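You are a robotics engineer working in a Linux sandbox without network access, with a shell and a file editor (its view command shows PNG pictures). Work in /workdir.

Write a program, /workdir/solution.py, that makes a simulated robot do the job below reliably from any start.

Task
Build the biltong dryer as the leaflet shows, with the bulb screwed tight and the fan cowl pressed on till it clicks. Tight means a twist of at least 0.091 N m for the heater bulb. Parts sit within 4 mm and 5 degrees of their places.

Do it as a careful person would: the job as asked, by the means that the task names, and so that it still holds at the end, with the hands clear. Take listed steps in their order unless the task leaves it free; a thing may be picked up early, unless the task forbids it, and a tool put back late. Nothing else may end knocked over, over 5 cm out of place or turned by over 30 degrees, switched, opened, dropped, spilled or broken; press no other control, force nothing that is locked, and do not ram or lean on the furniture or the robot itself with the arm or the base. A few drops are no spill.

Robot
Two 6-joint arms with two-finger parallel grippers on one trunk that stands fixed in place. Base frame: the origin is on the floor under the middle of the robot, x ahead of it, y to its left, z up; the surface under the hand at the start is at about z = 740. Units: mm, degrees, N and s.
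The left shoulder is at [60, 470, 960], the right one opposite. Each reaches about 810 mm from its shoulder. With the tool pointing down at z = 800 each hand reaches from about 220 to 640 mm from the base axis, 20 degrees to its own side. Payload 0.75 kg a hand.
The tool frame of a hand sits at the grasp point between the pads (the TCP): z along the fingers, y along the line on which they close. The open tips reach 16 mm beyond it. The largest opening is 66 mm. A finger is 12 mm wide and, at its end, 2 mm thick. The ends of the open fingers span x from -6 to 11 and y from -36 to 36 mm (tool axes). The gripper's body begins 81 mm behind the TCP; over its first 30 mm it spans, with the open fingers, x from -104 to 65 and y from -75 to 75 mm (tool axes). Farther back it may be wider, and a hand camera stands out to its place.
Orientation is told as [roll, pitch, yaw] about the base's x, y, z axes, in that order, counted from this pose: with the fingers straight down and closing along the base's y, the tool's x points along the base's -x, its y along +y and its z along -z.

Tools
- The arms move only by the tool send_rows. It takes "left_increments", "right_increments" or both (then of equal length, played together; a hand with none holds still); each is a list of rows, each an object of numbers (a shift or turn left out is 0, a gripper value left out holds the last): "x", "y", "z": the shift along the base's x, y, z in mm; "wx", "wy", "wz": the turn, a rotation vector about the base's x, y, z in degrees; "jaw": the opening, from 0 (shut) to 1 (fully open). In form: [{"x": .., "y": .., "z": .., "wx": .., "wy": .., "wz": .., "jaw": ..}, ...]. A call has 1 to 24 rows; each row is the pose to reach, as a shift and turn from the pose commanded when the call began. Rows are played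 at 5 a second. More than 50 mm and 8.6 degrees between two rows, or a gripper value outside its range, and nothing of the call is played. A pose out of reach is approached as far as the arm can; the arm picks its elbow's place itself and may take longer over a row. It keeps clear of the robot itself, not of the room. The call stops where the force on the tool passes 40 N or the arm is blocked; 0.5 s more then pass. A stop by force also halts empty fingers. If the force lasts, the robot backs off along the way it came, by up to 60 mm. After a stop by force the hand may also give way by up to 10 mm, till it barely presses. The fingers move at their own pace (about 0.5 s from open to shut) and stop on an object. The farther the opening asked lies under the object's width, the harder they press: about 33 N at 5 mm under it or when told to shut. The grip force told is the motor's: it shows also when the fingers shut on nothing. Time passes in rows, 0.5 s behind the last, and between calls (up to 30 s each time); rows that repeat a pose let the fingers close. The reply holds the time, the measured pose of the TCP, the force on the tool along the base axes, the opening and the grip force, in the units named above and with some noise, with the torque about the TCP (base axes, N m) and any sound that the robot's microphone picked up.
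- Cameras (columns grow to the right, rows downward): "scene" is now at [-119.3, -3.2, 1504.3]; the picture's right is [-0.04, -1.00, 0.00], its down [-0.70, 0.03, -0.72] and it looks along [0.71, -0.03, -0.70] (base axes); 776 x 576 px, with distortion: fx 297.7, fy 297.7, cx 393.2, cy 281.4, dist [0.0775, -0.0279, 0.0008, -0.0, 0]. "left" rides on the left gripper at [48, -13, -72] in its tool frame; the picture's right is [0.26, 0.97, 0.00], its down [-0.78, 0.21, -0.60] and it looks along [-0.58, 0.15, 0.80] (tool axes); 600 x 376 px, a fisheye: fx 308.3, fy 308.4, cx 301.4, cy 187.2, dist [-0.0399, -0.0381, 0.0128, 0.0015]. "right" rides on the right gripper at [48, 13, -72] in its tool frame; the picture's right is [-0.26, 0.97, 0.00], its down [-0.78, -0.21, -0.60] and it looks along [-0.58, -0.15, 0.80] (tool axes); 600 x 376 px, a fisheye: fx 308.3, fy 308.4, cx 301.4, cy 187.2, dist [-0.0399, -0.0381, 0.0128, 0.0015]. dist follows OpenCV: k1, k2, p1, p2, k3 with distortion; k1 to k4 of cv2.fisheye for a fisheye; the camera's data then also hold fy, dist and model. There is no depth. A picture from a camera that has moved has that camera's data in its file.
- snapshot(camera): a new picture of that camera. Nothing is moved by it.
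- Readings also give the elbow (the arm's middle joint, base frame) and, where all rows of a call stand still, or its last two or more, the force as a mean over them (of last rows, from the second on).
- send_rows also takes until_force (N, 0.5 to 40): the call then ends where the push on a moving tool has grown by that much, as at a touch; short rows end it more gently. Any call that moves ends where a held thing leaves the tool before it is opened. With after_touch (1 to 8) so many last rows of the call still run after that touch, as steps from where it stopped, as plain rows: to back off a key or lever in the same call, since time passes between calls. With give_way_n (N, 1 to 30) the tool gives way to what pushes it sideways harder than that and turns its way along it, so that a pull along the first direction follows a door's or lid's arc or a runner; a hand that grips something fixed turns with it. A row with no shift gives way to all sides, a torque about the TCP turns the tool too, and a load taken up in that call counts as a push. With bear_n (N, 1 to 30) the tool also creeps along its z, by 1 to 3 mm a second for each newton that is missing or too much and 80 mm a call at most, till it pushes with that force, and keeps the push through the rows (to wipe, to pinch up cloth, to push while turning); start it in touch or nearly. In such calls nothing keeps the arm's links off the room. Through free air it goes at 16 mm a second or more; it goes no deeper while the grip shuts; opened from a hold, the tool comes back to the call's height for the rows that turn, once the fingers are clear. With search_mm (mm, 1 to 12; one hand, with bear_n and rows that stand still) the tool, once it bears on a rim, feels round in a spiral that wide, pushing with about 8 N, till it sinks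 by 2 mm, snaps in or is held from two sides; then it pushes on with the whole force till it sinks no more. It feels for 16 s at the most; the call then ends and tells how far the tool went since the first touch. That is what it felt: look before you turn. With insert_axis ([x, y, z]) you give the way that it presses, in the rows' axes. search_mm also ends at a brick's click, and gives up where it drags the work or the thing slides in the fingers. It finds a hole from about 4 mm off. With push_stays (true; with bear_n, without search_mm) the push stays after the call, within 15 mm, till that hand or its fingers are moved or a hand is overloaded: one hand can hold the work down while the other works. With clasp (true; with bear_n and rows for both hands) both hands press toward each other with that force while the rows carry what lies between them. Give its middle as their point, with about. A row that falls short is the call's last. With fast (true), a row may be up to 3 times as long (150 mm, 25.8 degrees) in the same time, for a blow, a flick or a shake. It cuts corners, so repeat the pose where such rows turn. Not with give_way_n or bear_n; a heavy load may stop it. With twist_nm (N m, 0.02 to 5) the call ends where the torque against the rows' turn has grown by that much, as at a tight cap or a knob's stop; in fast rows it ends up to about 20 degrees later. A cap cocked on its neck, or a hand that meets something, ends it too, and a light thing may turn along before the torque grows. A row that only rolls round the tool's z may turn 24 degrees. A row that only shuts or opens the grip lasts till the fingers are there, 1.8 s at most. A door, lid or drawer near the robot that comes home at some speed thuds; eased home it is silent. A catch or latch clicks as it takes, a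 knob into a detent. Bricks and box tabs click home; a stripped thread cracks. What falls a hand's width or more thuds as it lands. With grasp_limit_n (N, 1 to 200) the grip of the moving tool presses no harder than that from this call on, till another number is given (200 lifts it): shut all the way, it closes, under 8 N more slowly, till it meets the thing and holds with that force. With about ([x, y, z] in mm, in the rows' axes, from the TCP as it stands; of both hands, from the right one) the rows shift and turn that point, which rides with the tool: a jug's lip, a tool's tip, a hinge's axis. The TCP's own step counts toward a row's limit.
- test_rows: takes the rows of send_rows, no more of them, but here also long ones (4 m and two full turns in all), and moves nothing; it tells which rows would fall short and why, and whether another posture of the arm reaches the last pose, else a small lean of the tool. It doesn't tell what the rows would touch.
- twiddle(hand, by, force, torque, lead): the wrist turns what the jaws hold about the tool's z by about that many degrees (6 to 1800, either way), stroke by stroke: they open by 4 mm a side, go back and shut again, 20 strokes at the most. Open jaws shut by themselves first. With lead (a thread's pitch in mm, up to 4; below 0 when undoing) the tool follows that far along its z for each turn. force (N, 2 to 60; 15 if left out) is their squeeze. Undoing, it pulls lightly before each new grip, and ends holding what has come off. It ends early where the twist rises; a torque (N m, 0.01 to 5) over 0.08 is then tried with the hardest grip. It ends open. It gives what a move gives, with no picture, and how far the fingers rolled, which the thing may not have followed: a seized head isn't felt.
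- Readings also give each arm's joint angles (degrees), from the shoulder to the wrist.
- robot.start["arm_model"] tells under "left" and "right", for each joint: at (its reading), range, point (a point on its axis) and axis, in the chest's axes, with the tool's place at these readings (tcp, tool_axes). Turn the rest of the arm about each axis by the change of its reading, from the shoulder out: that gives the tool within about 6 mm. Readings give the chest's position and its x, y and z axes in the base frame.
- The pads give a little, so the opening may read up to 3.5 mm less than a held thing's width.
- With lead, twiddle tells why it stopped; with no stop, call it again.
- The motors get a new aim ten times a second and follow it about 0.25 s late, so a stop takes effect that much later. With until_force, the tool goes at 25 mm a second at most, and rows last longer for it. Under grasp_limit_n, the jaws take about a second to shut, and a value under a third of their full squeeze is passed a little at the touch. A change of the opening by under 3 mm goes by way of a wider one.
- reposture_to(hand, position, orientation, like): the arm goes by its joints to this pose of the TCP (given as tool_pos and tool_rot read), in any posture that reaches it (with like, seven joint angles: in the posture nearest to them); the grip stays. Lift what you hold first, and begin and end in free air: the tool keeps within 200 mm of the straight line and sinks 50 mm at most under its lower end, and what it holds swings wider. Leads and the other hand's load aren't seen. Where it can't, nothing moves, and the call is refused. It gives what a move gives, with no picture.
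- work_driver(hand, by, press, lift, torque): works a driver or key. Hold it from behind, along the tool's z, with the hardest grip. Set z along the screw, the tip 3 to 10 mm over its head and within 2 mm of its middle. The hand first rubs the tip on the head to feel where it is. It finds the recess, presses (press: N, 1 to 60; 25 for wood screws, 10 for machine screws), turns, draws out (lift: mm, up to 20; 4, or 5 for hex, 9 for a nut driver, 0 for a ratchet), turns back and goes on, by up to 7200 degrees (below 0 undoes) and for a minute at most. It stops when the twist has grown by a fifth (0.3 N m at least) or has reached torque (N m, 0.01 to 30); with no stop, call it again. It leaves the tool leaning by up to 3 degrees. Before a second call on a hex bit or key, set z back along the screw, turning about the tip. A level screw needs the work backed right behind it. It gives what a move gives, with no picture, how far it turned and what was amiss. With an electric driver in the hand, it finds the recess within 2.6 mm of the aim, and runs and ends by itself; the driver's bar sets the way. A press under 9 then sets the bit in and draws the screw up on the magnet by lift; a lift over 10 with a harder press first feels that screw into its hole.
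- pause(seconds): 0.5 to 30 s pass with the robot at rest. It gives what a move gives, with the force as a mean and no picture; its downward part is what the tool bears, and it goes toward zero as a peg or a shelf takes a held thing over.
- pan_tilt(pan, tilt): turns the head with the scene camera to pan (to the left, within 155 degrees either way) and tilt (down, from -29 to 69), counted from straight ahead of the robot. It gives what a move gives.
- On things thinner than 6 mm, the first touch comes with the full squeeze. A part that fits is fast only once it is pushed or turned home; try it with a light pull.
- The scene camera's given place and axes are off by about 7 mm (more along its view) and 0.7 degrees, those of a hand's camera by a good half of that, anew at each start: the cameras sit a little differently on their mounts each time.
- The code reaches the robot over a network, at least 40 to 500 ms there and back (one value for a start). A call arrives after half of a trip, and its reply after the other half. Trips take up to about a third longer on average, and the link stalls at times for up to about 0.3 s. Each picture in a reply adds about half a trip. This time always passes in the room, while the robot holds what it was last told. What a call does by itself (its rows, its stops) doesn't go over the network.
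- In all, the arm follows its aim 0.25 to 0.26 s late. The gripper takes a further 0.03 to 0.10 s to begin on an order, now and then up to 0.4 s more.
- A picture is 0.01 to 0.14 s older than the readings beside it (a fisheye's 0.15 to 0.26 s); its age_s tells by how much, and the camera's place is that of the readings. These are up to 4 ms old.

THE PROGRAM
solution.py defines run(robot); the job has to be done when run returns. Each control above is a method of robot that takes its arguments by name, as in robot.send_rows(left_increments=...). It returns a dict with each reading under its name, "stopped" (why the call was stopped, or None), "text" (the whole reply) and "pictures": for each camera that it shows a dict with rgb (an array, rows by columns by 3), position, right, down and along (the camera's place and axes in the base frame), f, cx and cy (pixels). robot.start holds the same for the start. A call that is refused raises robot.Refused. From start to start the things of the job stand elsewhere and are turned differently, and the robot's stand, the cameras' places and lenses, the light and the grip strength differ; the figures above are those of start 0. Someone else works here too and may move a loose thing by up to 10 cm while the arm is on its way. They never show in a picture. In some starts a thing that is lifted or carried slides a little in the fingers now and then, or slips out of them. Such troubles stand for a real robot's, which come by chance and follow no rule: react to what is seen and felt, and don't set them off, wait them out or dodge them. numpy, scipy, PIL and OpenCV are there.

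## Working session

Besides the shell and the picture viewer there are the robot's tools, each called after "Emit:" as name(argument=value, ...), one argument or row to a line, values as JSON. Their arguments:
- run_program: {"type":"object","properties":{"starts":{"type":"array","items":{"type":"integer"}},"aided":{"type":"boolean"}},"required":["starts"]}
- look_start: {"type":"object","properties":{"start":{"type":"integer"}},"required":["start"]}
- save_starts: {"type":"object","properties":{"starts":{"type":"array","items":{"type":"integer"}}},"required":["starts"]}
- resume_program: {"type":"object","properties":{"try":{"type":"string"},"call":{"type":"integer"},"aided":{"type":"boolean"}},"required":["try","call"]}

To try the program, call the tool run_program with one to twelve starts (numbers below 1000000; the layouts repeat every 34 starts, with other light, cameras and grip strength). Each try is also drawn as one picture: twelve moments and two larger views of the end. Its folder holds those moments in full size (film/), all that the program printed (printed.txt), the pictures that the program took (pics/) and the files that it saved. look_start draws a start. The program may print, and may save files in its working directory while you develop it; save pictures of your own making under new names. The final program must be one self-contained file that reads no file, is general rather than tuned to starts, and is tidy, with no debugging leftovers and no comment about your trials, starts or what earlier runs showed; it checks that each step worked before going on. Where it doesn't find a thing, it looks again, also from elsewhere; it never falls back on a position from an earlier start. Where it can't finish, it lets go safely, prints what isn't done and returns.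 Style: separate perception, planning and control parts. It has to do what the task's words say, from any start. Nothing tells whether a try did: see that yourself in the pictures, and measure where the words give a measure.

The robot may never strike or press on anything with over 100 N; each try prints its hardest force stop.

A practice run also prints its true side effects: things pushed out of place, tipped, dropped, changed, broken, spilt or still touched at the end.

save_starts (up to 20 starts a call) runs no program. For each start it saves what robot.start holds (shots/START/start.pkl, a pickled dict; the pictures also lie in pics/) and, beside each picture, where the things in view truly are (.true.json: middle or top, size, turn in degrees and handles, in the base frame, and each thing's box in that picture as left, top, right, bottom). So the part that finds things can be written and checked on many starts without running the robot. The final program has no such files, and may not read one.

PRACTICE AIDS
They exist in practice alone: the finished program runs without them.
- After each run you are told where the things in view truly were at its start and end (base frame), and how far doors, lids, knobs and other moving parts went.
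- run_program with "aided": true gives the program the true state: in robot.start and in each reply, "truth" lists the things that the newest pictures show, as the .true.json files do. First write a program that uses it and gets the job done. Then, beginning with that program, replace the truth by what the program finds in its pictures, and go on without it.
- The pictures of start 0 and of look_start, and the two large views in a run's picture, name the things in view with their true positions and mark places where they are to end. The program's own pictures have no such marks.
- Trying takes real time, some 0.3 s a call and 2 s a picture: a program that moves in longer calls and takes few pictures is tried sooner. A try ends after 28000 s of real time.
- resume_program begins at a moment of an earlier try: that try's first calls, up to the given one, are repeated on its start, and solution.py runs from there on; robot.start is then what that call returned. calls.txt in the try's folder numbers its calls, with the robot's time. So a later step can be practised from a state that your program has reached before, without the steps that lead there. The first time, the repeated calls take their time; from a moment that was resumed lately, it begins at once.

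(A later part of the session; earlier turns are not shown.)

```bash
cd /workdir; cat src/7_job* | head -420
```

```text
# ======================================================================================
# The job
# ======================================================================================

LARGE_KINDS = (BASE, LID, STAND, LEAFLET, RACK, TRAY)
SMALL_KINDS = (COWL, DISH, DISH, SHIELD, FAN, BULB, ROD, ROD, ROD)
TIGHT, BULB_HOME, ROD_PLAY = 0.14, 31.3, 1.3


class Workshop:
    """The robot and what it knows of the table."""

    def __init__(self, robot):
        self.robot = robot
        self.arms = {hand: Arm(robot, hand) for hand in HANDS}
        for arm, twin in itertools.permutations(self.arms.values()):
            arm.twin = twin
        self.eyes = Eyes(robot, self.arms)
        self.things, self.table = [PLATFORM], None

    def all(self, *kinds):
        return [thing for thing in self.things if thing.kind in kinds]

    def all_but(self, *things):
        return [thing for thing in self.things if thing not in things]

    def lacks(self, kind):
        return len(self.all(kind)) < (LARGE_KINDS + SMALL_KINDS).count(kind)

    def space(self, arm, gap=None, more=()):
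        load = arm.load and Thing(arm.load.kind, arm.hold)
        return Space(arm.hand, self.all_but(arm.load) + arm.twin.pieces() + list(more), gap or arm.gap, load)

    def travel(self, arm, joints):
        arm.follow(self.space(arm).path(arm.joints, joints))

    def park(self, arm):
        posture = parking_posture(arm.hand)
        if way_length(arm.joints, posture) > 40:
            self.travel(arm, posture)

    def wake(self):
        for hand, arm in self.arms.items():
            find_mount(arm.calibration, self.eyes.develop(hand, self.robot.start["pictures"][hand]), WIDEST_GAP)
            arm.lose_command()
        for arm in sorted(self.arms.values(), key=lambda arm: -abs(arm.tool[1, 3])):
            if arm.tool[2, 3] < 1030:
                arm.follow([arm.joints, arm.joints - [0, (1040 - arm.tool[2, 3]) / 6, 0, 0, 0, 0]])
            self.park(arm)
        self.robot.pan_tilt(pan=0, tilt=50)

    def discover(self, kinds, pictures):
        """Enters those of the lacking things that the pictures show. Returns them in groups that move as one."""
        groups = []
        for kind in filter(self.lacks, kinds):
            group = new_group(kind)
            spread = ON_ANYTHING if kind in SMALL_KINDS else ROUGHLY if kind is LEAFLET else ON_TABLE
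            if spot(group, pictures, self.things, WORK_AREA, spread, (0, 14) if kind in SMALL_KINDS else (0,)):
                self.things += group
                groups.append(group)
        return groups

    def survey(self):
        """Finds everything on the table, and with it the errors of the arms and cameras."""
        overview = self.eyes.take("scene")
        given, self.table = overview.pose, find_table(overview)
        pictures, slack, landmarks = [overview], [Freedom([overview], overview.pose, (5, 5, 9, 0.5, 0.5, 0.5))], []

        def add_landmarks():
            landmarks.extend(Freedom(group, group[0].pose, ON_TABLE)
                             for group in self.discover(LARGE_KINDS, pictures) if group[0].kind is not LEAFLET)

        add_landmarks()
        adjust(pictures, [], landmarks, slack, (3, 2))
        tour = Tour(self.table, WORK_AREA)
        for hand, arm in self.arms.items():
            for lowest, margin in ((1040, 75), (1020, 70), (980, 60), (900, 50), (880, 45), (880, 45)):
                if self.go_to_view(arm, tour, self.all(BASE, LID, TRAY, STAND), lowest, margin):
                    picture = self.eyes.take(hand)
                    pictures.append(picture)
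                    register(picture, arm.calibration, [thing for group in landmarks for thing in group.members])
                    slack.append(Freedom([picture], picture.pose, UNSTEADY))
            self.park(arm)
            add_landmarks()
        adjust(pictures, [arm.calibration for arm in self.arms.values()], landmarks, slack, (12, 8, 5, 3, 2))
        self.eyes.head_error = inv(given) @ overview.pose
        self.discover(SMALL_KINDS * 2, pictures)
        self.look_for(*LARGE_KINDS, *SMALL_KINDS)

    def go_to_view(self, arm, tour, landmarks=(), lowest=880, margin=45):
        """Takes a hand to its next view, high up while a tall thing is yet to be found. Returns whether it got there."""
        if any(map(self.lacks, (STAND, RACK, LEAFLET))):
            lowest = 1040
        for _ in range(3):
            with contextlib.suppress(Trouble):
                self.travel(arm, tour.next_view(self.space(arm), arm.calibration.mount, landmarks, lowest, margin))
                return True
        return False

    def views(self, area, height, rounds):
        """Yields more and more pictures of an area, from the head and from the hands that are free."""
        tour = Tour(self.table, area, height)
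        free = sorted((arm for arm in self.arms.values() if not arm.load),
                      key=lambda arm: norm(area.mean(0) - SHOULDER[arm.hand][:2]))
        for arm in free:
            self.park(arm)
        pictures = [self.eyes.take("scene")]
        for arm in itertools.islice(itertools.cycle(free), rounds):
            pictures += [self.eyes.take(arm.hand) for _ in range(2) if self.go_to_view(arm, tour)]
            self.park(arm)
            yield pictures

    def look_for(self, *kinds):
        """Looks the table over again if a thing of these kinds is lacking."""
        if any(map(self.lacks, kinds)):
            for pictures in self.views(WORK_AREA, TABLE_Z + 20, 4):
                self.discover(kinds, pictures)
                if not any(map(self.lacks, kinds)):
                    break

    def find_again(self, group, places=()):
        """Looks for things that move as one: near their last known pose, near their places, then all over the table."""
        thing, scene = group[0], self.all_but(*group)
        spread, floors = (ON_ANYTHING, (0, 14, 31)) if thing.kind in PLACES else (ON_TABLE, (0,))
        searches = [(around(thing.middle, 130), thing.middle[2], 2)]
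        for place in places[:1]:
            floors += (place[2, 3] - TABLE_Z + 6,)
            searches.append((around(place[:3, 3], 160), place[2, 3] + thing.kind.height, 2))
        for area, height, rounds in searches + [(WORK_AREA, TABLE_Z + 20, 4)]:
            for pictures in self.views(area, height, rounds):
                if spot(group, pictures, scene, area, spread, floors, [thing.pose, *places]):
                    return
        raise Trouble(f"the {thing.kind.name} is nowhere to be seen", thing)

    def open_wide(self, arm):
        if self.space(arm, WIDEST_GAP).clearance(arm.joints) > 4:
            arm.set_gap(WIDEST_GAP)

    def take(self, thing, grip):
        """Looks at a thing from close by and grips it. Returns the arm."""
        arm = self.arms[grip.hand]
        if arm.load or arm.twin.load:
            raise Trouble("a hand is still full")
        GRIPS[thing.kind].tried[arm.hand].append(thing.pose @ grip.pose)
        self.park(arm.twin)
        above = joints_for(arm.hand, thing.pose @ grip.pose @ move(z=-grip.back_off))
        if self.space(arm).clearance(above) < 8:
            arm.set_gap(grip.gap)
        self.travel(arm, above)
        if not refine([thing], [self.eyes.take(arm.hand)], self.things, NUDGED):
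            raise Trouble(f"the {thing.kind.name} isn't where it was", thing)
        planned = thing.pose
        arm.set_gap(grip.gap)
        arm.glide(planned @ grip.pose)
        if thing.kind is ROD:
            arm.glide(planned @ grip.pose, gap=grip.width + 5)
        arm.settle(planned @ grip.pose, tolerance=COARSE)
        arm.grip(thing, grip.width)
        slide = difference(arm.hold @ grip.pose @ PINCH, PINCH) * [1, 0, 1, 0, 1, 0]
        arm.hold = displaced(PINCH, slide) @ inv(grip.held @ PINCH)
        arm.refuge, thing.pose = planned @ grip.pose @ inv(grip.held), arm.tool @ arm.hold
        return arm

    def fetch(self, thing, grip):
        """Takes a thing and lifts it, a panel along the pads so that it doesn't shove its rack. Returns the arm."""
        arm, way = self.take(thing, grip), np.array([0.0, 0.0, 1.0])
        if thing.kind in PANELS:
            way -= arm.tool[2, 1] * arm.tool[:3, 1]
        arm.glide(move(*GRIPS[thing.kind].lift * way / way[2]) @ arm.tool, 50)
        return arm

    def bring(self, arm, pose):
        self.travel(arm, joints_for(arm.hand, pose @ inv(arm.hold)))

    def leave(self, arm, back_off):
        arm.release()
        for way in (arm.tool @ move(z=-back_off), move(z=back_off) @ arm.tool):
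            with contextlib.suppress(Trouble):
                arm.glide(way)
                break
        self.open_wide(arm)

    def put_down(self, arm, goal, back_off):
        thing, above = arm.load, move(z=GRIPS[arm.load.kind].lift) @ goal
        self.bring(arm, above)
        picture = self.eyes.take(arm.hand)
        find_in_hand(thing, arm.tool @ PINCH, picture, self.things)
        fit([picture], [thing], [Freedom([thing], arm.tool @ PINCH, IN_HAND)], self.things, (14, 8, 5, 3, 2))
        arm.hold = inv(arm.tool) @ thing.pose
        arm.settle(above, arm.hold, COARSE)
        if thing.kind in PANELS:
            arm.carry(goal @ FEELING_FOR_SLOT, 30)
        arm.carry(move(z=[6]) @ goal, 80)
        arm.carry(move(z=[-3]) @ goal, 25)
        if thing.pose[2, 3] > goal[2, 3] + 15:
            raise Trouble(f"the {thing.kind.name} doesn't come down")
        thing.pose = goal
        self.leave(arm, back_off)
        if not refine([thing], [self.eyes.take(arm.hand)], self.things, NUDGED):
            raise Trouble(f"the {thing.kind.name} didn't stay where it was put", thing)

    def slide(self, thing, route):
        """Slides a heavy thing along a route as far as one grip holds. The hand bears only a part of its weight."""
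        grip, count = sliding_grip(thing.kind, route, self.all_but(thing))
        arm = self.take(thing, grip)
        for leg in legs_of(route[:count]):
            arm.carry(leg, 80)
            arm.origin = thing.pose
            if not refine([thing], [self.eyes.take(arm.hand)], self.things, NUDGED):
                raise Trouble(f"the {thing.kind.name} doesn't follow the hand", thing)
            if np.any(np.abs(difference(thing.pose, arm.origin)) > (3, 3, 2.5, 5, 5, 5)):
                break
        thing.pose = flat_on_table(thing.pose)
        self.leave(arm, grip.back_off)
        if not refine([thing], [self.eyes.take(arm.hand)], self.things, ON_TABLE):
            raise Trouble(f"the {thing.kind.name} isn't where it was left", thing)

    def rake(self, rod, hand, stroke):
        """Rolls a rod nearer with a stroke of the fingers."""
        arm, (above, behind, past) = self.arms[hand], stroke
        self.park(arm.twin)
        arm.set_gap(30)
        self.travel(arm, joints_for(hand, above))
        arm.glide(behind)
        arm.glide(past)
        self.find_again([rod])

    def unload(self, arm, last_try):
        """Stands the load on the table, or puts it back: a panel has to go back, unless that keeps failing."""
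        kind, goal = arm.load.kind, arm.refuge
        if (kind in PANELS) == last_try:
            goal = refuge(Space(arm.hand, self.all_but(arm.load), arm.gap + OPEN_TO_LEAVE), kind, arm.hold, self.table)
        self.put_down(arm, goal, 60)

    def clear_hands(self):
        """Puts down what is held, and takes both hands out of the work."""
        for arm in sorted(self.arms.values(), key=lambda arm: (bool(arm.load), -arm.tool[2, 3])):
            for last_try in (False, False, True):
                with contextlib.suppress(Trouble):
                    if arm.load and arm.load.kind in PLACES and norm(difference(arm.load.pose, arm.refuge)[:3]) > 10:
                        self.unload(arm, last_try)
                    elif arm.load or self.space(arm).clearance(arm.joints) < 20:
                        self.leave(arm, 30)
                    self.park(arm)
                    self.open_wide(arm)
                    arm.take_command()
                    break


class Builder:
    """Goes through the leaflet's steps."""

    def __init__(self, shop):
        if shop.lacks(BASE):
            raise Trouble("the base is nowhere to be seen")
        self.shop, self.dryer = shop, shop.all(BASE)
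        self.base, = self.dryer
        self.lookouts, self.homes, self.stalls = [], {}, 0
        self.base_is_set = self.bulb_is_tight = False

    @property
    def cowl_has_clicked(self):
        return any(arm.heard_click for arm in self.shop.arms.values())

    def loose(self, *kinds):
        return [thing for thing in self.shop.all(*kinds) if thing not in self.dryer]

    def set_aside(self, part, base, place=None, keep_out=()):
        """Puts a part down on a free spot of the table, from where it can get on to its place."""
        shop, others = self.shop, self.shop.all_but(part)
        goal = base @ (PLACES[part.kind][len(PLACES[part.kind]) // 2] if place is None else place)
        for look in part.kind.looks[:2]:
            transfer = resting_place(part, goal, shop.table, others, scene_before(part.kind, others, base), list(keep_out), look.attitude)
            if transfer:
                shop.put_down(shop.fetch(part, transfer.grip), transfer.goal, transfer.grip.back_off)
                return
        raise Trouble(f"the {part.kind.name} can't be taken anywhere")

    def seats_in(self, holder):
        """The parts that stand in the stand or the rack, each with its pose in that."""
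        return {part: inv(holder.pose) @ part.pose for part in self.loose(POST, *PANELS)
                if lies_on(part, holder) and lean(part.pose) < 10}

    def shift(self, holder, cost):
        """Slides the stand or the rack a little, and only once, if that lowers the cost."""
        seats = self.seats_in(holder)
        route = making_way(holder, self.shop.all_but(holder, *seats), self.shop.table, cost)
        if norm(holder.middle - self.homes.setdefault(holder, holder.middle)) < 10 < norm(route[-1] - route[0]):
            try:
                self.shop.slide(holder, route)
            finally:
                for part, seat in seats.items():
                    part.pose = holder.pose @ seat

    def shift_rack(self, panel, goal):
        for rack in self.shop.all(RACK):
            seat, others = inv(rack.pose) @ panel.pose, self.shop.all_but(rack, *self.loose(*PANELS))
            self.shift(rack, lambda pose: Transfer(panel.kind, pose @ seat, goal, others).cost)

    def draw_near(self, rod):
        """Rakes a rod toward the robot while it lies too far off, or behind things that have to stay."""
        shop, fixed = self.shop, self.shop.all_but(*self.loose(*PLACES))
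        for most in (12, 6, 6, 6, 6, 6):
            awkward = taking_cost(rod, []) > most or taking_cost(rod, fixed) > 2 * most
            if not (awkward and (plan := raking_plan(rod, shop.all_but(rod)))):
                break
            shop.rake(rod, *plan)

    def uncover(self, part, base, keep_out=()):
        """Brings a part within reach, and sets aside what lies on it or keeps the hands from it."""
        for other in self.loose(*STEADY):
            if other is not part and lies_on(other, part):
                self.set_aside(other, base, keep_out=keep_out)
        if part.kind is ROD:
            self.draw_near(part)
        near = sorted((other for other in self.loose(POST, *STEADY) if other is not part),
                      key=lambda other: norm((other.middle - part.middle)[:2]))[:5]
        for count in range(3):
            cost, blockers = min(((taking_cost(part, self.shop.all_but(part, *some)), some)
                                  for some in itertools.combinations(near, count)), key=lambda pair: pair[0], default=(0, ()))
            if cost < 25:
                for other in blockers:
                    self.set_aside(other, base, keep_out=[*keep_out, Thing(ELBOW_ROOM, move(*part.middle))])
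                return
        for stand in self.shop.all(STAND):
            if clearance(*part.beads, [stand]) < 50 and not self.loose(POST):
                others = self.shop.all_but(stand, part)
                self.shift(stand, lambda pose: taking_cost(part, [Thing(STAND, pose), *others]))

    def set_base(self):
        """Clears a way, and slides the base to where both hands can work on it.

        Its round holder may twist in the fingers. The more often that stalls it, the less turning is planned.
        """
        shop, base = self.shop, self.base
        route, in_way = base_route(base, shop.things, shop.table, 0.12 * (1 + self.stalls))
        keep_out, patience = [Thing(BASE, pose) for pose in route[::-2]], self.stalls + 4
        for thing in in_way:
            if floor_gaps(BASE, route, [thing]).min() < 10:
                self.uncover(thing, route[-1], keep_out)
                self.set_aside(thing, route[-1], keep_out=keep_out)
        while (length := len(route)) > 1:
            if self.stalls == patience:
                raise Trouble("the base doesn't get to where it is slid")
            shop.slide(base, route)
            route = rest_of_route(route, base.pose)
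            self.stalls += len(route) > length - 2
        self.base_is_set = True

    def watch(self, arm, poses):
        """Brings the other hand's camera to where it sees the load, clear of where that is to go."""
        shop, watcher = self.shop, arm.twin
        swept = [piece for joints in joints_for(arm.hand, poses @ inv(arm.hold)) for piece in arm_pieces(arm.hand, joints, arm.gap)]
        shop.open_wide(watcher)
        self.lookouts = watching_postures(shop.space(watcher, more=swept), watcher.calibration.mount, arm.load,
                                          poses[0], self.dryer, arm.tool[:3, 1])
        shop.travel(watcher, self.lookouts[0])

    def look_from_both(self, arm, landmarks):
        """Pictures from a hand and from the other one, which looks from two places if the first sees no landmarks."""
        shop, watcher = self.shop, arm.twin
        pictures = [shop.eyes.take(hand) for hand in (watcher.hand, arm.hand)][::-1]
        blind = sum(len(Outline(pictures[0], thing, shop.things).points) for thing in landmarks) < 25
        lookout = max(self.lookouts, key=lambda joints: way_length(watcher.joints, joints))
        if blind and shop.space(watcher).clearance(lookout) > 25:
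            with contextlib.suppress(NoWay):
                shop.travel(watcher, lookout)
                pictures.append(shop.eyes.take(watcher.hand))
        return pictures

    def sight(self, arm, place, landmarks=None):
        """Measures how the load lies in the hand. Returns its place as this arm has to aim for it, and the pictures."""
        shop, part, standing = self.shop, arm.load, self.base.pose
        landmarks = landmarks or landmarks_for(part.kind, self.dryer)
        part.pose = arm.tool @ arm.hold
        pictures = self.look_from_both(arm, landmarks)
        find_in_hand(part, arm.tool @ PINCH, pictures[0], shop.things)
        correction, part_shown, dryer_shown = relate(part, arm.tool @ PINCH, IN_HAND, self.dryer, landmarks, pictures, shop.things)
        if dryer_shown < 0.33:
            put_at(self.dryer, standing)
            raise Trouble("the dryer isn't where it was", self.base)
        if part_shown < (0.22 if part.kind is PANE else 0.28):
            raise Trouble(f"the {part.kind.name} can't be made out in the hand")
        arm.hold = inv(correction @ arm.tool) @ part.pose
        part.pose = arm.tool @ arm.hold
        return inv(correction) @ self.base.pose @ place, pictures

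    def span(self, place, pictures):
        """From the top of one post at a panel's place to that of the other."""
        goal = self.base.pose @ place
        posts = [post for post in self.dryer if post.kind is POST and abs((inv(goal) @ post.pose)[1, 3]) < 20]
        qualities, tops = zip(*[post_top(post, pictures, self.shop.things) for post in posts])
        if min(qualities) < 0.22:
            raise Trouble("a post isn't seen in its socket", posts[np.argmin(qualities)])
        return (tops[1] - tops[0]) @ goal[:3, :2]

    def sweep(self, arm, place, goal, sides, upright):
        """Sweeps the load's leading corner home. Returns the place as last seen, and whether the load is in."""
        part, entry = arm.load, ENTRIES[arm.load.kind]
        poses = entry.poses(entry.sweep, sides)
        for _ in range(3):
            arm.carry(goal @ poses, 30, entry.push)
            if part.kind in PANELS:
                arm.settle(goal @ poses[-1], arm.hold, entry.tolerance)
            goal, pictures = self.sight(arm, place)
            caught = entry.caught(inv(goal) @ part.pose, sides)
            if part.kind in PANELS:
                caught &= np.all(np.abs(self.span(place, pictures) - upright) < (2, 5))
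            if caught:
                break
            poses = PANEL_SHAKE if part.kind in PANELS else poses[-1:]
        return goal, caught

    def lower(self, arm, place, goal, sides):
        """Takes the load the rest of the way down, a panel only as far as the hand is clear. Returns whether it went.

        The dryer's top sways with the play of the posts, so what goes on top is also centred over the base.
        """
```

```bash
cd /workdir; sed -n 420,680p src/7_job*
```

```text
        """
        part, entry, stop = arm.load, ENTRIES[arm.load.kind], 0.0
        if part.kind in PANELS:
            stop = lowest_release(Space(arm.hand, self.dryer, arm.gap + OPEN_TO_LEAVE), goal @ inv(arm.hold))
        arm.carry(goal @ move(z=stop) @ entry.poses(entry.finish, sides), 50, 1.5)
        if part.kind in (DISH, *ON_TOP):
            goal, pictures = self.sight(arm, place, [self.base])
        offset = inv(goal) @ part.pose
        if entry.rise(offset) > stop + entry.proud:
            return False
        if part.kind is ROD:
            goal = goal @ move(x=offset[0, 3] - rod_astray(part, offset, place, self.dryer, pictures, self.shop.things))
        if part.kind in ON_TOP:
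            arm.push = 0.0
            arm.settle(displaced(part.pose, difference(goal, part.pose) * [1, 1, 0, 0, 0, 1]), arm.hold, SIDEWAYS)
        return True

    def attempt(self, arm, place, sides):
        """Tries once to put the load in from above, with these sides leading. Returns whether it went in."""
        part, entry = arm.load, ENTRIES[arm.load.kind]
        goal, _ = self.sight(arm, place)
        for index, stop in enumerate(entry.poses(entry.stops, sides)):
            arm.carry([goal @ stop], 40 if index else 100)
            arm.settle(goal @ stop @ entry.lead(sides), arm.hold @ entry.lead(sides), entry.tolerance if index else COARSE)
            if not index:
                goal, pictures = self.sight(arm, place)
                upright = self.span(place, pictures) if part.kind in PANELS else None
        try:
            goal, caught = self.sweep(arm, place, goal, sides, upright) if entry.sweep else (goal, True)
            return caught and self.lower(arm, place, goal, sides)
        except Trouble:
            if not arm.load:
                raise
            return False

    def insert(self, arm, place):
        """Puts the load into its place, beginning anew from above wherever it doesn't go in."""
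        part, entry, goal = arm.load, ENTRIES[arm.load.kind], self.base.pose @ place
        self.shop.bring(arm, goal @ move(z=entry.height))
        choices = entry.best_sides(self.shop.space(arm), goal, arm.hold)
        self.watch(arm, goal @ [np.eye(4), *(entry.poses(entry.stops, sides)[0] for sides in choices)])
        for sides in itertools.islice(itertools.cycle(choices), 3):
            if self.attempt(arm, place, sides):
                return
            arm.carry([move(z=entry.height - (inv(goal) @ part.pose)[2, 3]) @ part.pose], 60)
        raise Trouble(f"the {part.kind.name} doesn't go in")

    def deliver(self, arm, place):
        """Inserts the load. Where that fails with the load still in the hand, it is watched from elsewhere."""
        for tries_left in (2, 1, 0):
            try:
                self.insert(arm, place)
                return
            except Trouble as trouble:
                if not (arm.load and tries_left):
                    raise
                self.shop.park(arm.twin)
                if trouble.thing is self.base:
                    self.shop.find_again(self.dryer)

    def let_go(self, arm, place, back_off):
        """Lets go of the load at its place and looks how it sits. Returns how far a rod lies off lengthwise."""
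        shop, part = self.shop, arm.load
        shop.leave(arm, back_off)
        part.pose = self.base.pose @ place
        pictures = self.look_from_both(arm, landmarks_for(part.kind, self.dryer))
        if find_seated(part, place, self.dryer, pictures, shop.things) < 0.25:
            raise Trouble(f"the {part.kind.name} isn't seen in its place", part)
        if part.kind is not ROD:
            return 0.0
        offset = inv(self.base.pose @ place) @ part.pose
        offset[0, 3] = rod_astray(part, offset, place, self.dryer, pictures, shop.things)
        part.pose = self.base.pose @ place @ offset
        return offset[0, 3]

    def seat(self, arm, place, grip):
        """Leaves the load in its place. A rod that stands out farther at one end is taken again and shifted along."""
        part, tool = arm.load, move(z=-4) @ arm.load.pose @ grip.held
        astray = self.let_go(arm, place, grip.back_off)
        for _ in range(2):
            if abs(astray) > ROD_PLAY:
                goal = part.pose @ move(x=-astray)
                arm.set_gap(grip.gap)
                arm.glide(tool)
                arm.settle(tool, tolerance=COARSE)
                arm.grip(part, grip.width)
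                arm.carry(move(z=3) @ [part.pose, goal], 30)
                arm.settle(move(z=2) @ goal, arm.hold)
                astray = self.let_go(arm, place, grip.back_off)
        if not self.adopt(part):
            raise Trouble(f"the {part.kind.name} doesn't sit in its place", part)

    def adopt(self, part):
        """Counts a part to the dryer if it sits in one of its places."""
        for place in self.open_places(part.kind):
            if sits_at(part, self.base.pose @ place):
                part.pose = self.base.pose @ place
                self.dryer.append(part)
        return part in self.dryer

    def add(self, part, place):
        """Fetches a part and puts it in its place. If no one grip serves, the part or its rack is moved first."""
        shop, goal = self.shop, self.base.pose @ place
        self.uncover(part, self.base.pose)
        transfer = Transfer(part.kind, part.pose, goal, shop.all_but(part))
        for most in (16 if part.kind in STEADY else 30, 40):
            if transfer.cost > most:
                if part.kind in PANELS:
                    self.shift_rack(part, goal)
                else:
                    self.set_aside(part, self.base.pose, place)
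                transfer = Transfer(part.kind, part.pose, goal, shop.all_but(part))
        if not transfer.grip:
            raise Trouble(f"no grip takes the {part.kind.name} to its place")
        arm = shop.fetch(part, transfer.grip)
        self.deliver(arm, place)
        self.seat(arm, place, transfer.grip)

    def bulb_height(self, arm, bulb):
        picture = self.shop.eyes.take(arm.hand)
        if not refine(self.dryer, [picture], self.shop.things, NUDGED):
            raise Trouble("the dryer isn't where it was", self.base)
        if not refine([bulb], [picture], self.shop.things, ALONG_AXIS):
            raise Trouble("the bulb isn't in its holder", bulb)
        return bulb.pose[2, 3] - self.base.pose[2, 3]

    def tighten(self, bulb):
        """Screws the bulb down stroke by stroke, while the other hand keeps the base from turning along."""
        shop, base = self.shop, self.base
        hand, start, hold = screwing_plan(base.pose, shop.all_but(base))
        arm = shop.arms[hand]
        holder, grip = arm.twin, inv(base.pose) @ tool_pose(hand, start)
        shop.park(holder)
        shop.travel(arm, joints_for(hand, move(z=45) @ base.pose @ grip))
        holder.set_gap(2)
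        shop.travel(holder, joints_for(holder.hand, move(z=25) @ tool_pose(holder.hand, hold)))
        self.bulb_height(arm, bulb)
        holder.follow([holder.joints, hold], 60)
        stops = 0
        for _ in range(16):
            if not holder.push:
                holder.follow([holder.joints, hold], push=10)
            arm.follow([arm.joints, joints_for(hand, base.pose @ grip)], 110, 40)
            arm.settle(base.pose @ grip, tolerance=COARSE)
            arm.grip(Thing(BULB, bulb.pose), 25.6)
            stops = stops + 1 if arm.screw(np.linspace(0, STROKE / 3 if stops else STROKE, 23), TIGHT) else 0
            arm.set_gap(40)
            self.bulb_is_tight = self.bulb_height(arm, bulb) < BULB_HOME + 2.5 and stops >= 2
            if self.bulb_is_tight:
                break
        for hand, rise in ((arm, 45), (holder, 25)):
            hand.glide(move(z=rise) @ hand.tool)
            shop.open_wide(hand)
        if not self.bulb_is_tight:
            raise Trouble("the bulb doesn't come tight")

    def snap_on(self, cowl):
        """Presses on two sides of the cowl's top till it clicks."""
        shop = self.shop
        hand, posture = pressing_plan(cowl.pose, shop.all_but(cowl))
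        arm, touch = shop.arms[hand], inv(cowl.pose) @ tool_pose(hand, posture)
        shop.park(arm.twin)
        shop.travel(arm, joints_for(hand, move(z=25) @ cowl.pose @ touch))
        if not refine([cowl], [shop.eyes.take(hand)], shop.things, NUDGED):
            raise Trouble("the cowl isn't on the collar", cowl)
        arm.glide(move(z=10) @ cowl.pose @ touch, gap=45)
        arm.settle(move(z=10) @ cowl.pose @ touch, tolerance=COARSE)
        arm.glide(cowl.pose @ touch, 30)
        arm.press(cowl.pose @ touch)
        arm.glide(move(z=35) @ arm.tool)
        if not self.cowl_has_clicked:
            raise Trouble("the cowl doesn't click", cowl)

    def bring_forward(self):
        """Moves the last parts away from where the dryer's walls would shut them off."""
        for rod in self.loose(ROD):
            self.draw_near(rod)
        for part in self.loose(ROD, LID, FAN, COWL):
            others = self.shop.all_but(part)
            if taking_cost(part, scene_before(part.kind, others, self.base.pose)) > taking_cost(part, others) + 6:
                self.uncover(part, self.base.pose)
                self.set_aside(part, self.base.pose)

    def open_places(self, kind):
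        filled = [part.middle for part in self.dryer if part.kind is kind]
        return [place for place in PLACES[kind]
                if all(norm(Thing(kind, self.base.pose @ place).middle - middle) > 20 for middle in filled)]

    def add_all(self, kind):
        while places := self.open_places(kind):
            if kind in (POST, *PANELS):
                self.bring_forward()
            self.shop.look_for({POST: STAND, MESH: RACK, PANE: RACK}.get(kind, kind))
            parts = self.loose(kind)
            if not parts:
                raise Trouble(f"a {kind.name} is nowhere to be seen")
            i, j = next_transfer(parts, self.base.pose @ places, self.shop.things)
            self.add(parts[i], places[j])

    def go_on(self):
        """Does the steps that are left, in their order."""
        if not self.base_is_set:
            self.set_base()
        for kind in PLACES:
            self.add_all(kind)
            if kind is BULB and not self.bulb_is_tight:
                self.tighten(*self.shop.all(BULB))
        if not self.cowl_has_clicked:
            self.snap_on(*self.shop.all(COWL))

    def trace(self, thing):
        """Finds out where a thing is whose pose is in doubt. What it stood in may have been moved with it."""
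        shop = self.shop
        for holder in shop.all(STAND, RACK):
            seats = self.seats_in(holder)
            if thing is holder or thing in seats:
                shop.find_again([holder, *(part for part in seats if part is not thing)])
            if thing in seats:
                thing.pose = holder.pose @ seats[thing]
        if thing is self.base:
            shop.find_again(self.dryer)
        elif thing in shop.all(*PLACES):
            if thing in self.dryer:
                self.dryer.remove(thing)
            shop.find_again([thing], self.base.pose @ self.open_places(thing.kind))
            self.adopt(thing)

    def build(self):
        """Builds the dryer. After a trouble it clears the hands, looks anew and goes on, till that is of no use."""
        troubles, doubt = collections.Counter(), None
        while True:
            try:
                self.trace(doubt)
                self.go_on()
                return
            except (Trouble, ValueError) as trouble:
                print(f"Trouble: {trouble}")
                troubles[str(trouble), len(self.dryer)] += 1
                if max(troubles.values()) > 5 or troubles.total() > 40:
                    raise Trouble(str(trouble)) from trouble
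                doubt = getattr(trouble, "thing", None)
                self.shop.clear_hands()

    def undone(self):
        missing = [f"{len(places)} x {kind.name}" for kind in PLACES if (places := self.open_places(kind))]
        return missing + ["tightening the bulb"] * (not self.bulb_is_tight) + ["the cowl's click"] * (not self.cowl_has_clicked)


def run(robot):
    shop, builder = Workshop(robot), None
    try:
        shop.wake()
        shop.survey()
        builder = Builder(shop)
        builder.build()
        print("The dryer is built.")
    except (Trouble, robot.Refused) as trouble:
        print(f"Stopped, as {trouble}. Not done:", ", ".join(builder.undone()) if builder else "the whole build")
    shop.clear_hands()
```

```bash
cd /workdir; sed -n 274,498p src/5_planning*
```

```text
    (MESH, 58, 14, (4, 0, 0, 142, [0], 60, 0)),
    (PANE, 58, 21, *[(4, x, 0, 138, [0], 60, abs(x) / 10) for x in (-25, 0, 25)]),
    (ROD, 30, 21, *[(9.5, x, 0, -0.7, [0], 60, (x / 25) ** 2) for x in (-40, -20, 0, 20, 40)]),
    (FAN, 30, 0, (38.6, 0, 0, 14, [0], 60, 0)),
    (COWL, 40, 0, (57.7, 0, 0, 12, [0], 60, 0)))}


def handling_costs(hand, kind, pose, obstacles=None, height=None):
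    """What each grip costs to take a thing from a pose, or to bring it there from a height above.

    Without obstacles this goes by posture alone, and the pose may be a stack.
    """
    if pose.ndim > 2 and len(pose) > 20:
        return np.concatenate([handling_costs(hand, kind, half, None, height) for half in np.array_split(pose, 2)])
    grips = GRIPS[kind]
    tools = pose[..., None, None, :, :] @ grips.poses
    roll = np.abs(tools[..., 2, 1])
    usable = (roll < (0.08 if height and kind is not ROD else 0.66)) & (tools[..., 2, 2] < 0.2)
    tools, (rows, columns) = tools[usable], np.nonzero(usable)[-2:]
    joints = joints_for(hand, np.stack([tools, tools @ move(z=-grips.back_offs[columns]), move(z=height or grips.lift) @ tools]))
    costs = strain(joints).mean(0) + np.nan_to_num(np.maximum(0, 90 - joints[0, :, 2]) / 25) ** 2
    upward_gaze = np.maximum(0, tools[:, 2, :3] @ GAZE + 0.6)
    costs += 8 * upward_gaze ** 2 if height else 4 * grips.repeats(hand, tools)
    costs[np.ptp(joints, axis=0).max(-1) > 70] = np.inf
    gaps = np.minimum(grips.widths[columns] + OPEN_TO_LEAVE, WIDEST_GAP) if height else grips.gaps[rows, columns]
    for gap in set(gaps) if obstacles is not None else ():
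        space = Space(hand, obstacles, gap)
        chosen = np.flatnonzero(np.isfinite(costs) & (gaps == gap))
        for some in np.array_split(chosen, 1 + len(chosen) // 80):
            postures = np.concatenate([joints[:, some], joints[:2, some].mean(0, keepdims=True)])
            room = np.minimum(space.clearance(postures, 12, TABLE_Z - 12).min(0), space.palm_room(postures[0], kind, pose))
            costs[some] += np.interp(room, (-3, 0.5, 12), (12, 3, 0), left=np.inf)
    all_costs = np.where(usable, (roll / 0.13) ** 1.5, np.inf)
    all_costs[usable] += costs
    return all_costs


def taking_cost(thing, obstacles):
    return min(handling_costs(hand, thing.kind, thing.pose, obstacles).min() for hand in HANDS)


def carrying_costs(hand, starts, ends):
    """How far the wrist turns between two tool poses, and how far that tips the load on the way."""
    first, last = joints_for(hand, starts), joints_for(hand, ends)
    upright = np.sum(tool_pose(hand, (first + last) / 2)[:, 2, :3] * unit((starts + ends)[:, 2, :3]), 1)
    return (norm((last - first)[:, 3:], axis=1) / 200) ** 2 + 12 * (1 - upright) + 100 * (upright < 0)


class Transfer:
    """The best way to take a thing from a pose to a goal, which it enters from a height above."""

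    def __init__(self, kind, pose, goal, obstacles, height=None):
        grips = GRIPS[kind]
        self.goal, self.height, self.cost, self.grip = goal, height or ENTRIES[kind].height, np.inf, None
        for hand in HANDS:
            taking = handling_costs(hand, kind, pose, obstacles) + grips.costs
            if taking.min() >= self.cost:
                continue
            costs = taking[:, None] + handling_costs(hand, kind, goal, obstacles, self.height)
            cheapest = np.argsort(costs, None)[:min(np.isfinite(costs).sum(), 400)]
            rows, held_rows, columns = np.unravel_index(cheapest, costs.shape)
            costs = costs.flat[cheapest] + carrying_costs(hand, pose @ grips.poses[rows, columns], goal @ grips.poses[held_rows, columns])
            space = Space(hand, obstacles, 0)
            for i in itertools.takewhile(lambda i: costs[i] < self.cost, np.argsort(costs)[:30]):
                grip = grips.choose(hand, columns[i], rows[i], held_rows[i])
                cost = costs[i] + (0 if height else ENTRIES[kind].side_costs(space, goal, inv(grip.held)).min())
                if cost < self.cost:
                    self.cost, self.grip = cost, grip


def next_transfer(parts, goals, things):
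    """Which of like parts to fetch next and for which goal, so that no part or goal is shut off by the others."""
    def cost(part, goal, scene):
        return min(Transfer(part.kind, part.pose, goal, [thing for thing in scene if thing is not part]).cost, 40)

    now, alone = (np.array([[cost(part, goal, scene) for goal in goals] for part in parts])
                  for scene in (things, [thing for thing in things if thing not in parts]))

    def urgency(pair):
        others = [Thing(parts[0].kind, goal) for goal in np.delete(goals, pair[1], 0)]
        return now[pair] < 40, cost(parts[pair[0]], goals[pair[1]], things + others) - 1.2 * now[pair]

    return max(zip(*linear_sum_assignment(now + alone)), key=urgency)


def floor_gaps(kind, poses, things):
    """For each thing and each pose of a kind, how far their footprints are apart."""
    gaps = np.empty((len(things), len(poses)), np.float32)
    own = poses[:, :2, :2]
    for gap, thing in zip(gaps, things):
        sides = thing.pose[:2, :3] * thing.kind.bounds.half
        heading = turn(Z, bearing(max(sides.T, key=norm)))[:2, :2]
        axes = np.concatenate([own, np.broadcast_to(heading, own.shape)], 2)
        apart = np.abs(np.einsum("ni,nij->nj", thing.middle[:2] - poses[:, :2, 3], axes))
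        gap[:] = (apart - kind.bounds.half[:2] @ np.abs(own.transpose(0, 2, 1) @ axes) - np.abs(sides.T @ axes).sum(1)).max(1)
    return gaps


def lies_on(upper, lower):
    return min(upper.middle[2] - lower.middle[2], upper.pose[2, 3] - lower.pose[2, 3]) > 4 > clearance(*upper.beads, [lower])


def edge_gaps(kind, poses, table):
    return -np.max([table.distance(apply(poses, corner[None])[:, 0]) for corner in kind.bounds.corners[::2]], 0)


def free_poses(kind, attitude, table, things):
    """Poses of a kind all over the table, and the room that each has round it."""
    x, y, yaw = grid(*[np.arange(low, high, 20) for low, high in WORK_AREA.T], np.arange(0, kind.period or 360, 15)).T
    poses = move(x, y, TABLE_Z) @ turn(Z, yaw)
    room = np.minimum(floor_gaps(kind, poses, things).min(0), edge_gaps(kind, poses, table))
    return poses @ attitude, room - norm(attitude[:2, 3])


def refuge(space, kind, hold, table):
    """A free pose on the table where a hand can stand its load, just as it holds it."""
    poses, room = free_poses(kind, np.eye(4), table, space.obstacles)
    some = CHANCE.permutation(np.flatnonzero(room > 12))[:1500]
    poses = poses[some] @ turn(Z, kind.period * CHANCE.integers(4, size=len(some)))
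    tools = poses @ inv(hold)
    joints = joints_for(space.hand, np.stack([tools, tools @ move(z=-60), move(z=GRIPS[kind].lift) @ tools]))
    costs = strain(joints).max(0) - np.minimum(room[some], 60) / 20
    for i in np.argsort(costs)[:300]:
        if np.isfinite(costs[i]) and space.clearance(joints[:, i], 15, TABLE_Z - 12).min() > 10:
            return poses[i]
    raise Trouble(f"there is no place to put the {kind.name} down")


def resting_place(thing, goal, table, obstacles, later_obstacles, keep_out, attitude):
    """A transfer to a free pose on the table from which a thing best gets on to its goal later; None if there is none."""
    kind, grips = thing.kind, GRIPS[thing.kind]
    poses, room = free_poses(kind, attitude, table, obstacles + keep_out)
    reach = np.array([norm(poses[:, :2, 3] - SHOULDER[hand][:2], axis=1) for hand in HANDS])
    some = np.concatenate([CHANCE.permutation(np.flatnonzero((room > 12) & (reach.min(0) > 240) & (within < 660)))[:60]
                           for within in (reach.max(0), reach.min(0))])
    poses, to, on = poses[some], [], []
    for hand in HANDS:
        there = handling_costs(hand, kind, poses).min(1) + grips.costs
        to.append(there + handling_costs(hand, kind, thing.pose, obstacles).min(0))
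        on.append(there + handling_costs(hand, kind, goal, later_obstacles, ENTRIES[kind].height).min(0))
    crowding = -np.minimum(room[some], 60) / 20
    order = np.argsort(np.min(to, (0, 2)) + np.minimum(np.min(on, (0, 2)), 40) + crowding)
    least, best = np.inf, None
    for count, i in enumerate(order[:50]):
        transfer = Transfer(kind, thing.pose, poses[i], obstacles, grips.lift)
        cost = transfer.cost + min(Transfer(kind, poses[i], goal, later_obstacles).cost, 40) + crowding[i]
        if cost < least:
            least, best = cost, transfer
        if count > max(5, least):
            break
    return best


def allotment_costs(parts, goals, obstacles=None):
    """What it costs at best to bring like parts to their goals. Without obstacles, for each row of goals."""
    kind = parts[0].kind
    grips, costs = GRIPS[kind], 60.0
    for hand in HANDS:
        taking = np.array([handling_costs(hand, kind, part.pose, obstacles).min(0) for part in parts]) + grips.costs
        leaving = np.stack([handling_costs(hand, kind, goal, obstacles, ENTRIES[kind].height).min(-2)
                            for goal in np.moveaxis(goals, -3, 0)], -2)
        direct = (leaving[..., None, :] + taking).min(-1)
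        relayed = leaving.min(-1, keepdims=True) + (3 if kind in STEADY else 25 if kind is POST else 60)
        costs = np.minimum(costs, np.minimum(direct, relayed))
    orders = np.array(list(itertools.permutations(range(len(parts)))))
    return costs[..., np.arange(len(parts)), orders].sum(-1).min(-1)


def scene_before(kind, things, base):
    """The things as they will stand when it is a kind's turn, with the base at this pose."""
    earlier = list(itertools.takewhile(lambda other: other is not kind, PLACES))
    return ([thing for thing in things if thing.kind not in earlier + [BASE]] + [Thing(BASE, base)]
            + [Thing(other, base @ place) for other in earlier for place in PLACES[other]])


def screwing_postures(hand, bulb):
    """Postures with the tool on the axis of a bulb, or of each of a stack, and the wrist's last joint at its middle."""
    return joints_for(hand, bulb @ move(z=40) @ FINGERS_DOWN) * [1, 1, 1, 1, 1, 0]


def steadying_postures(hand, base):
    """Postures in which shut fingertips bear on the base far from its middle, with the hand leaning outward."""
    spots = np.vstack([grid([-102, 102], [-28, 28]), grid([-62, 62], [-67, 67])])
    index, swing, tilt, roll = grid(range(len(spots)), [-40, 0, 40], [30, 42, 54], np.arange(0, 360, 45)).T
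    x, y = spots[index.astype(int)].T
    tools = (base @ move(x, y, DECK + 3) @ turn(Z, bearing(np.c_[x, y]) + swing) @ turn(Y, tilt) @ turn(Z, roll)
             @ FINGERS_DOWN @ move(-4, 0, -17))
    joints = joints_for(hand, np.stack([tools, move(z=25) @ tools]))
    return joints[0, np.isfinite(strain(joints)).all(0) & (np.ptp(joints, axis=0).max(1) < 40)]


def screwing_plan(base, obstacles):
    """The hand that screws the bulb in, the posture in which its strokes begin, and that of the other hand."""
    choices = []
    for hand, other in itertools.permutations(HANDS):
        upright, holds = screwing_postures(hand, base @ PLACES[BULB][0]), steadying_postures(other, base)
        if not np.isfinite(strain(upright)) or not len(holds):
            continue
        hold_rooms = Space(other, obstacles + arm_pieces(hand, upright, 40)[3:], 0).clearance(holds, 30)
        for middle in range(-80, 81, 40):
            stroke = upright + (middle + SIDE[hand] * np.linspace(STROKE, -STROKE, 7)[:, None] / 2) * np.eye(6)[5]
            swept = [piece for tool in tool_pose(hand, stroke) for piece in hand_pieces(tool, 40)]
            rooms = np.minimum(hold_rooms, Space(other, swept, 0).clearance(holds, 30))
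            rooms = np.minimum(rooms, Space(hand, obstacles, 40).palm_clearance(stroke).min())
            costs = np.where(rooms > 3, strain(upright) + strain(holds) + abs(middle) / 100 - rooms / 4, np.inf)
            choices.append((costs.min(), hand, stroke[0], holds[costs.argmin()]))
    cost, *plan = min(choices, key=lambda choice: choice[0], default=[np.inf])
    if not np.isfinite(cost):
        raise Trouble("there is no room to hold the base and turn the bulb")
    return plan


def pressing_plan(cowl, obstacles):
    """The hand and posture with which to press two fingertips on the cowl's top."""
    yaw, tilt = grid(range(0, 360, 15), range(-40, 41, 10)).T
    tools = cowl @ move(z=COWL.height) @ turn(Z, yaw) @ FINGERS_DOWN @ turn(Y, tilt) @ move(-4, 0, -17)
    choices = []
    for hand in HANDS:
        joints = joints_for(hand, np.stack([tools, move(z=40) @ tools]))
        costs = strain(joints).max(0) + (tilt / 25) ** 2 + np.abs(wrap(yaw, 90)) / 15 + joints[0, :, 1] / 20
        costs[(Space(hand, obstacles, 45).clearance(np.nan_to_num(joints[1])) < 20) | np.isnan(costs)] = np.inf
        choices.append((costs.min(), hand, joints[0, costs.argmin()]))
    return min(choices, key=lambda choice: choice[0])[1:]
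```

```bash
cd /workdir; cat src/6_control*; grep -n "RACK" src/2_kit.py; grep -n "MESH\|PANE" src/2_kit.py
```

```text
# ======================================================================================
# Control
# ======================================================================================

ROW_KEYS = ("x", "y", "z", "wx", "wy", "wz")
ROWS_A_SECOND, MOST_ROWS = 5, 24
FINE = np.array([0.5, 0.5, 1.5, 0.8, 0.8, 0.6])
COARSE = np.array([1.2, 1.2, 1.8, 0.8, 0.8, 0.8])
SIDEWAYS = np.array([0.7, 0.7, 4, 1.5, 1.5, 0.8])
SOFTNESS = np.array([0, 0.22, 0.15, 0.58, 0.33, 0])  # degrees for each N m


def sag_and_friction(hand, joints, mass):
    """How far each soft joint hangs below its command, and how far it can be off that without moving."""
    _, upper, _, fore, wrist, tool = link_poses(hand, joints)
    torque = np.zeros(6)
    for kg, link, along, bearers in ((0.65, upper, 208, 2), (0.47, fore, 180, 3), (0.64, wrist, 117, 6), (mass, tool, 25, 6)):
        rises = jacobian(hand, joints, (link @ move(z=along))[:3, 3])[2]
        torque[:bearers] -= kg * 9.81e-3 * np.degrees(rises[:bearers])
    return (SOFTNESS * torque + [0, 0.18, -0.04, 0, 0, 0],
            [0, 0.12, 0.075, 0.12, 0.17, 0] * np.abs(torque) + [0.14, 0.46, 0.22, 0.12, 0.2, 0.2])


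def fell_short(reply):
    return bool(reply["stopped"]) or "out of reach" in reply["text"]


class Arm:
    """One arm: what it reads, what it holds, and the moves that it can make. Postures and poses are true ones."""

    def __init__(self, robot, hand):
        self.robot, self.hand = robot, hand
        self.calibration = Calibration(hand)
        self.twin = self.load = self.hold = self.held_gap = self.origin = self.refuge = self.command = None
        self.push, self.in_command, self.heard_click = 0.0, False, False
        self._note(robot.start)

    @property
    def joints(self):
        return self.reading + self.calibration.offsets

    @property
    def tool(self):
        return tool_pose(self.hand, self.joints)

    def pieces(self):
        return arm_pieces(self.hand, self.joints, self.gap)

    def _note(self, reply):
        pose = move(*reply[f"{self.hand}_tool_pos"])
        pose[:3, :3] = Rotation.from_euler("xyz", reply[f"{self.hand}_tool_rot"], degrees=True).as_matrix()
        self.reading = joints_for(self.hand, pose @ FINGERS_DOWN)
        self.gap = reply[f"{self.hand}_finger_gap"]
        self.heard_click |= any(sound in reply["text"] for sound in ("heard: snap", "click"))
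        if self.twin and fell_short(reply):
            self.lose_command()
            self.twin.lose_command()
        if self.load and self.gap < max(self.held_gap - 6, self.held_gap / 3):
            lost, self.load = self.load, None
            lost.pose = self.origin
            raise Trouble(f"the {lost.kind.name} slipped out of the fingers", lost)
        if self.load:
            self.load.pose = self.tool @ self.hold
        return reply

    def _aim(self, joints):
        """The joint angles to command so that the arm rests in a posture with its push, and the friction there."""
        sag, friction = sag_and_friction(self.hand, joints, self.load.kind.mass if self.load else 0)
        if self.push:
            foot = (tool_pose(self.hand, joints) @ (self.hold if self.load else PINCH))[:3, 3]
            sag = sag + SOFTNESS * self.push * np.degrees(jacobian(self.hand, joints, foot)[2]) / 1000
        return joints - self.calibration.offsets - sag, friction

    def _commands(self, postures, lead=0.0):
        """Poses to command so that the joints pass through the postures, each ahead by the joints' friction."""
        last = self.joints
        for joints in postures:
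            aim, friction = self._aim(joints)
            lead, last = np.clip(lead + 4 * (joints - last), -friction, friction), joints
            yield tool_pose(self.hand, aim + lead)

    def _resting_command(self, joints):
        return tool_pose(self.hand, self._aim(joints)[0])

    def lose_command(self):
        """At the start and after a move that fell short, both arms rest without a push, under commands that aren't told."""
        self.push, self.in_command = 0.0, False
        self.command = self._resting_command(self.joints)

    def take_command(self):
        """Rows count from the commanded pose. This sets it, and the arm stays where it is."""
        angles = Rotation.from_matrix((self.command @ FINGERS_DOWN)[:3, :3]).as_euler("xyz", degrees=True)
        with contextlib.suppress(self.robot.Refused):
            reply = self.robot.reposture_to(hand=self.hand, position=self.command[:3, 3].tolist(), orientation=angles.tolist())
            self.in_command = True
            self._note(reply)

    def play(self, commands, gap=None, **options):
        """Sends poses as rows, in as many calls as it takes. Returns the last reply."""
        poses = []
        for last, pose in itertools.pairwise([self.command, *commands]):
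            step = difference(pose, last)
            count = 1 + int(max(norm(step[:3]) / 48, norm(step[3:]) / 8.3))
            poses += [displaced(last, step * (i + 1) / count) for i in range(count)]
        jaw = {} if gap is None else {"jaw": float(np.clip(gap / WIDEST_GAP, 0, 1))}
        for batch in np.array_split(poses, -(-len(poses) // MOST_ROWS)):
            rows = [dict(zip(ROW_KEYS, difference(pose, self.command).tolist()), **jaw) for pose in batch]
            reply = self.robot.send_rows(**{f"{self.hand}_increments": rows}, **options)
            self.command = batch[-1]
            if fell_short(self._note(reply)):
                break
        return reply

    def follow(self, path, speed=170.0, gap=None, push=0.0):
        """Goes through the postures, pressing down with so many newtons, and comes to rest at the last."""
        if not self.in_command:
            self.take_command()
        postures, self.push = [self.joints], push
        for start, goal in itertools.pairwise([self.joints, *path[1:]]):
            postures += list(np.linspace(start, goal, 2 + int(way_length(start, goal) * ROWS_A_SECOND / speed))[1:])
        postures[-1:] = [postures[-1] + share * (postures[-2] - postures[-1]) for share in (0.4, 0.1, 0, 0, 0)]
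        reply = self.play([*self._commands(postures, 4 * (postures[2] - postures[0])), self._resting_command(postures[-1])], gap)
        if fell_short(reply):
            raise Trouble(f"the {self.hand} arm was stopped on its way")

    def glide(self, tool, speed=80.0, gap=None):
        self.follow(straight_path(self.hand, self.tool, tool), speed, gap)

    def settle(self, goal, offset=np.eye(4), tolerance=FINE):
        """Nudges the joints till a frame on the tool is at the goal. The sticky shoulder is spared small steps."""
        for _ in range(8):
            frame = self.tool @ offset
            error = difference(goal, frame) / tolerance
            if np.abs(error).max() < 1:
                break
            slopes = jacobian(self.hand, self.joints, frame[:3, 3]) / tolerance[:, None]
            step = np.linalg.solve(slopes.T @ slopes + 0.5 * np.eye(6), slopes.T @ error)
            if abs(step[1]) < 0.2:
                step = np.linalg.solve(slopes.T @ slopes + np.diag([0.5, 1e6, 0.5, 0.5, 0.5, 0.5]), slopes.T @ error)
            self.play([*self._commands([self.joints + step] * 2), self._resting_command(self.joints + step)])

    def set_gap(self, gap):
        if abs(min(gap, WIDEST_GAP) - self.gap) > 1.5:
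            self.play([self.command] * 2, gap)

    def grip(self, thing, width):
        """Shuts the fingers on a thing, which they centre and square between them."""
        self.set_gap(0)
        if not max(width - 5, width / 5) < self.gap < width + (7 if thing.kind in PANELS else 3):
            self.set_gap(max(width, self.gap) + OPEN_TO_TAKE)
            raise Trouble(f"the fingers missed the {thing.kind.name}", thing)
        self.load, self.origin, self.hold, self.held_gap = thing, thing.pose, inv(self.tool) @ thing.pose, min(self.gap, width)

    def release(self):
        """Lets what the load stands on take its weight, and opens the fingers a little."""
        self.load, self.push = None, 0.0
        self.play([self._resting_command(self.joints)] * 2)
        self.set_gap(self.gap + 1 + OPEN_TO_LEAVE)

    def carry(self, poses, speed, push=0.0):
        """Takes the load through poses that lie close together."""
        tools = [self.tool, *(poses @ inv(self.hold))]
        self.follow([self.joints] + [joints for a, b in itertools.pairwise(tools)
                                     for joints in straight_path(self.hand, a, b)[1:]], speed, push=push)

    def screw(self, angles, torque):
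        """Turns the tool clockwise about its axis under a light push. Returns whether the torque stopped it."""
        self.push = 1.5
        start = self._resting_command(self.joints)
        self.play([start] * 2)
        stopped = self.play(start @ turn(Z, angles), twist_nm=torque)["stopped"]
        self.release()
        return stopped

    def press(self, tool):
        """Presses down harder and harder till a click is heard, and eases off again."""
        posture = joints_for(self.hand, tool)
        for push in (4, 10, 16, 22, 28, 33, 37):
            self.follow([self.joints, posture], push=push)
            if self.heard_click:
                break
        self.follow([self.joints, posture], push=push / 2)
161:RACK = Kind("panel rack", 360, [box(BROWN, 140, 160, 0, 12.5)] + [box(UNSEEN, 15, 156, 12.5, 48, x) for x in (-29, 29)],
128:MESH = Kind("mesh panel", 180, [box(WOOD, 97.7, 4, 0, 165.2), box(BLACK, 66, 4.1, 27.3, 137.6)])
129:PANE = Kind("notched pane", 180,
145:    MESH: [turn(Z, yaw) @ move(0, 90, DECK) for yaw in (90, 270)],
146:    PANE: [turn(Z, yaw) @ move(0, 55, DECK) for yaw in (180, 0)],
153:PANELS = (MESH, PANE)
166:            [(kind, move(0, y, 13.5)) for kind, y in ((MESH, -60), (MESH, -20), (PANE, 20), (PANE, 60))])
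```

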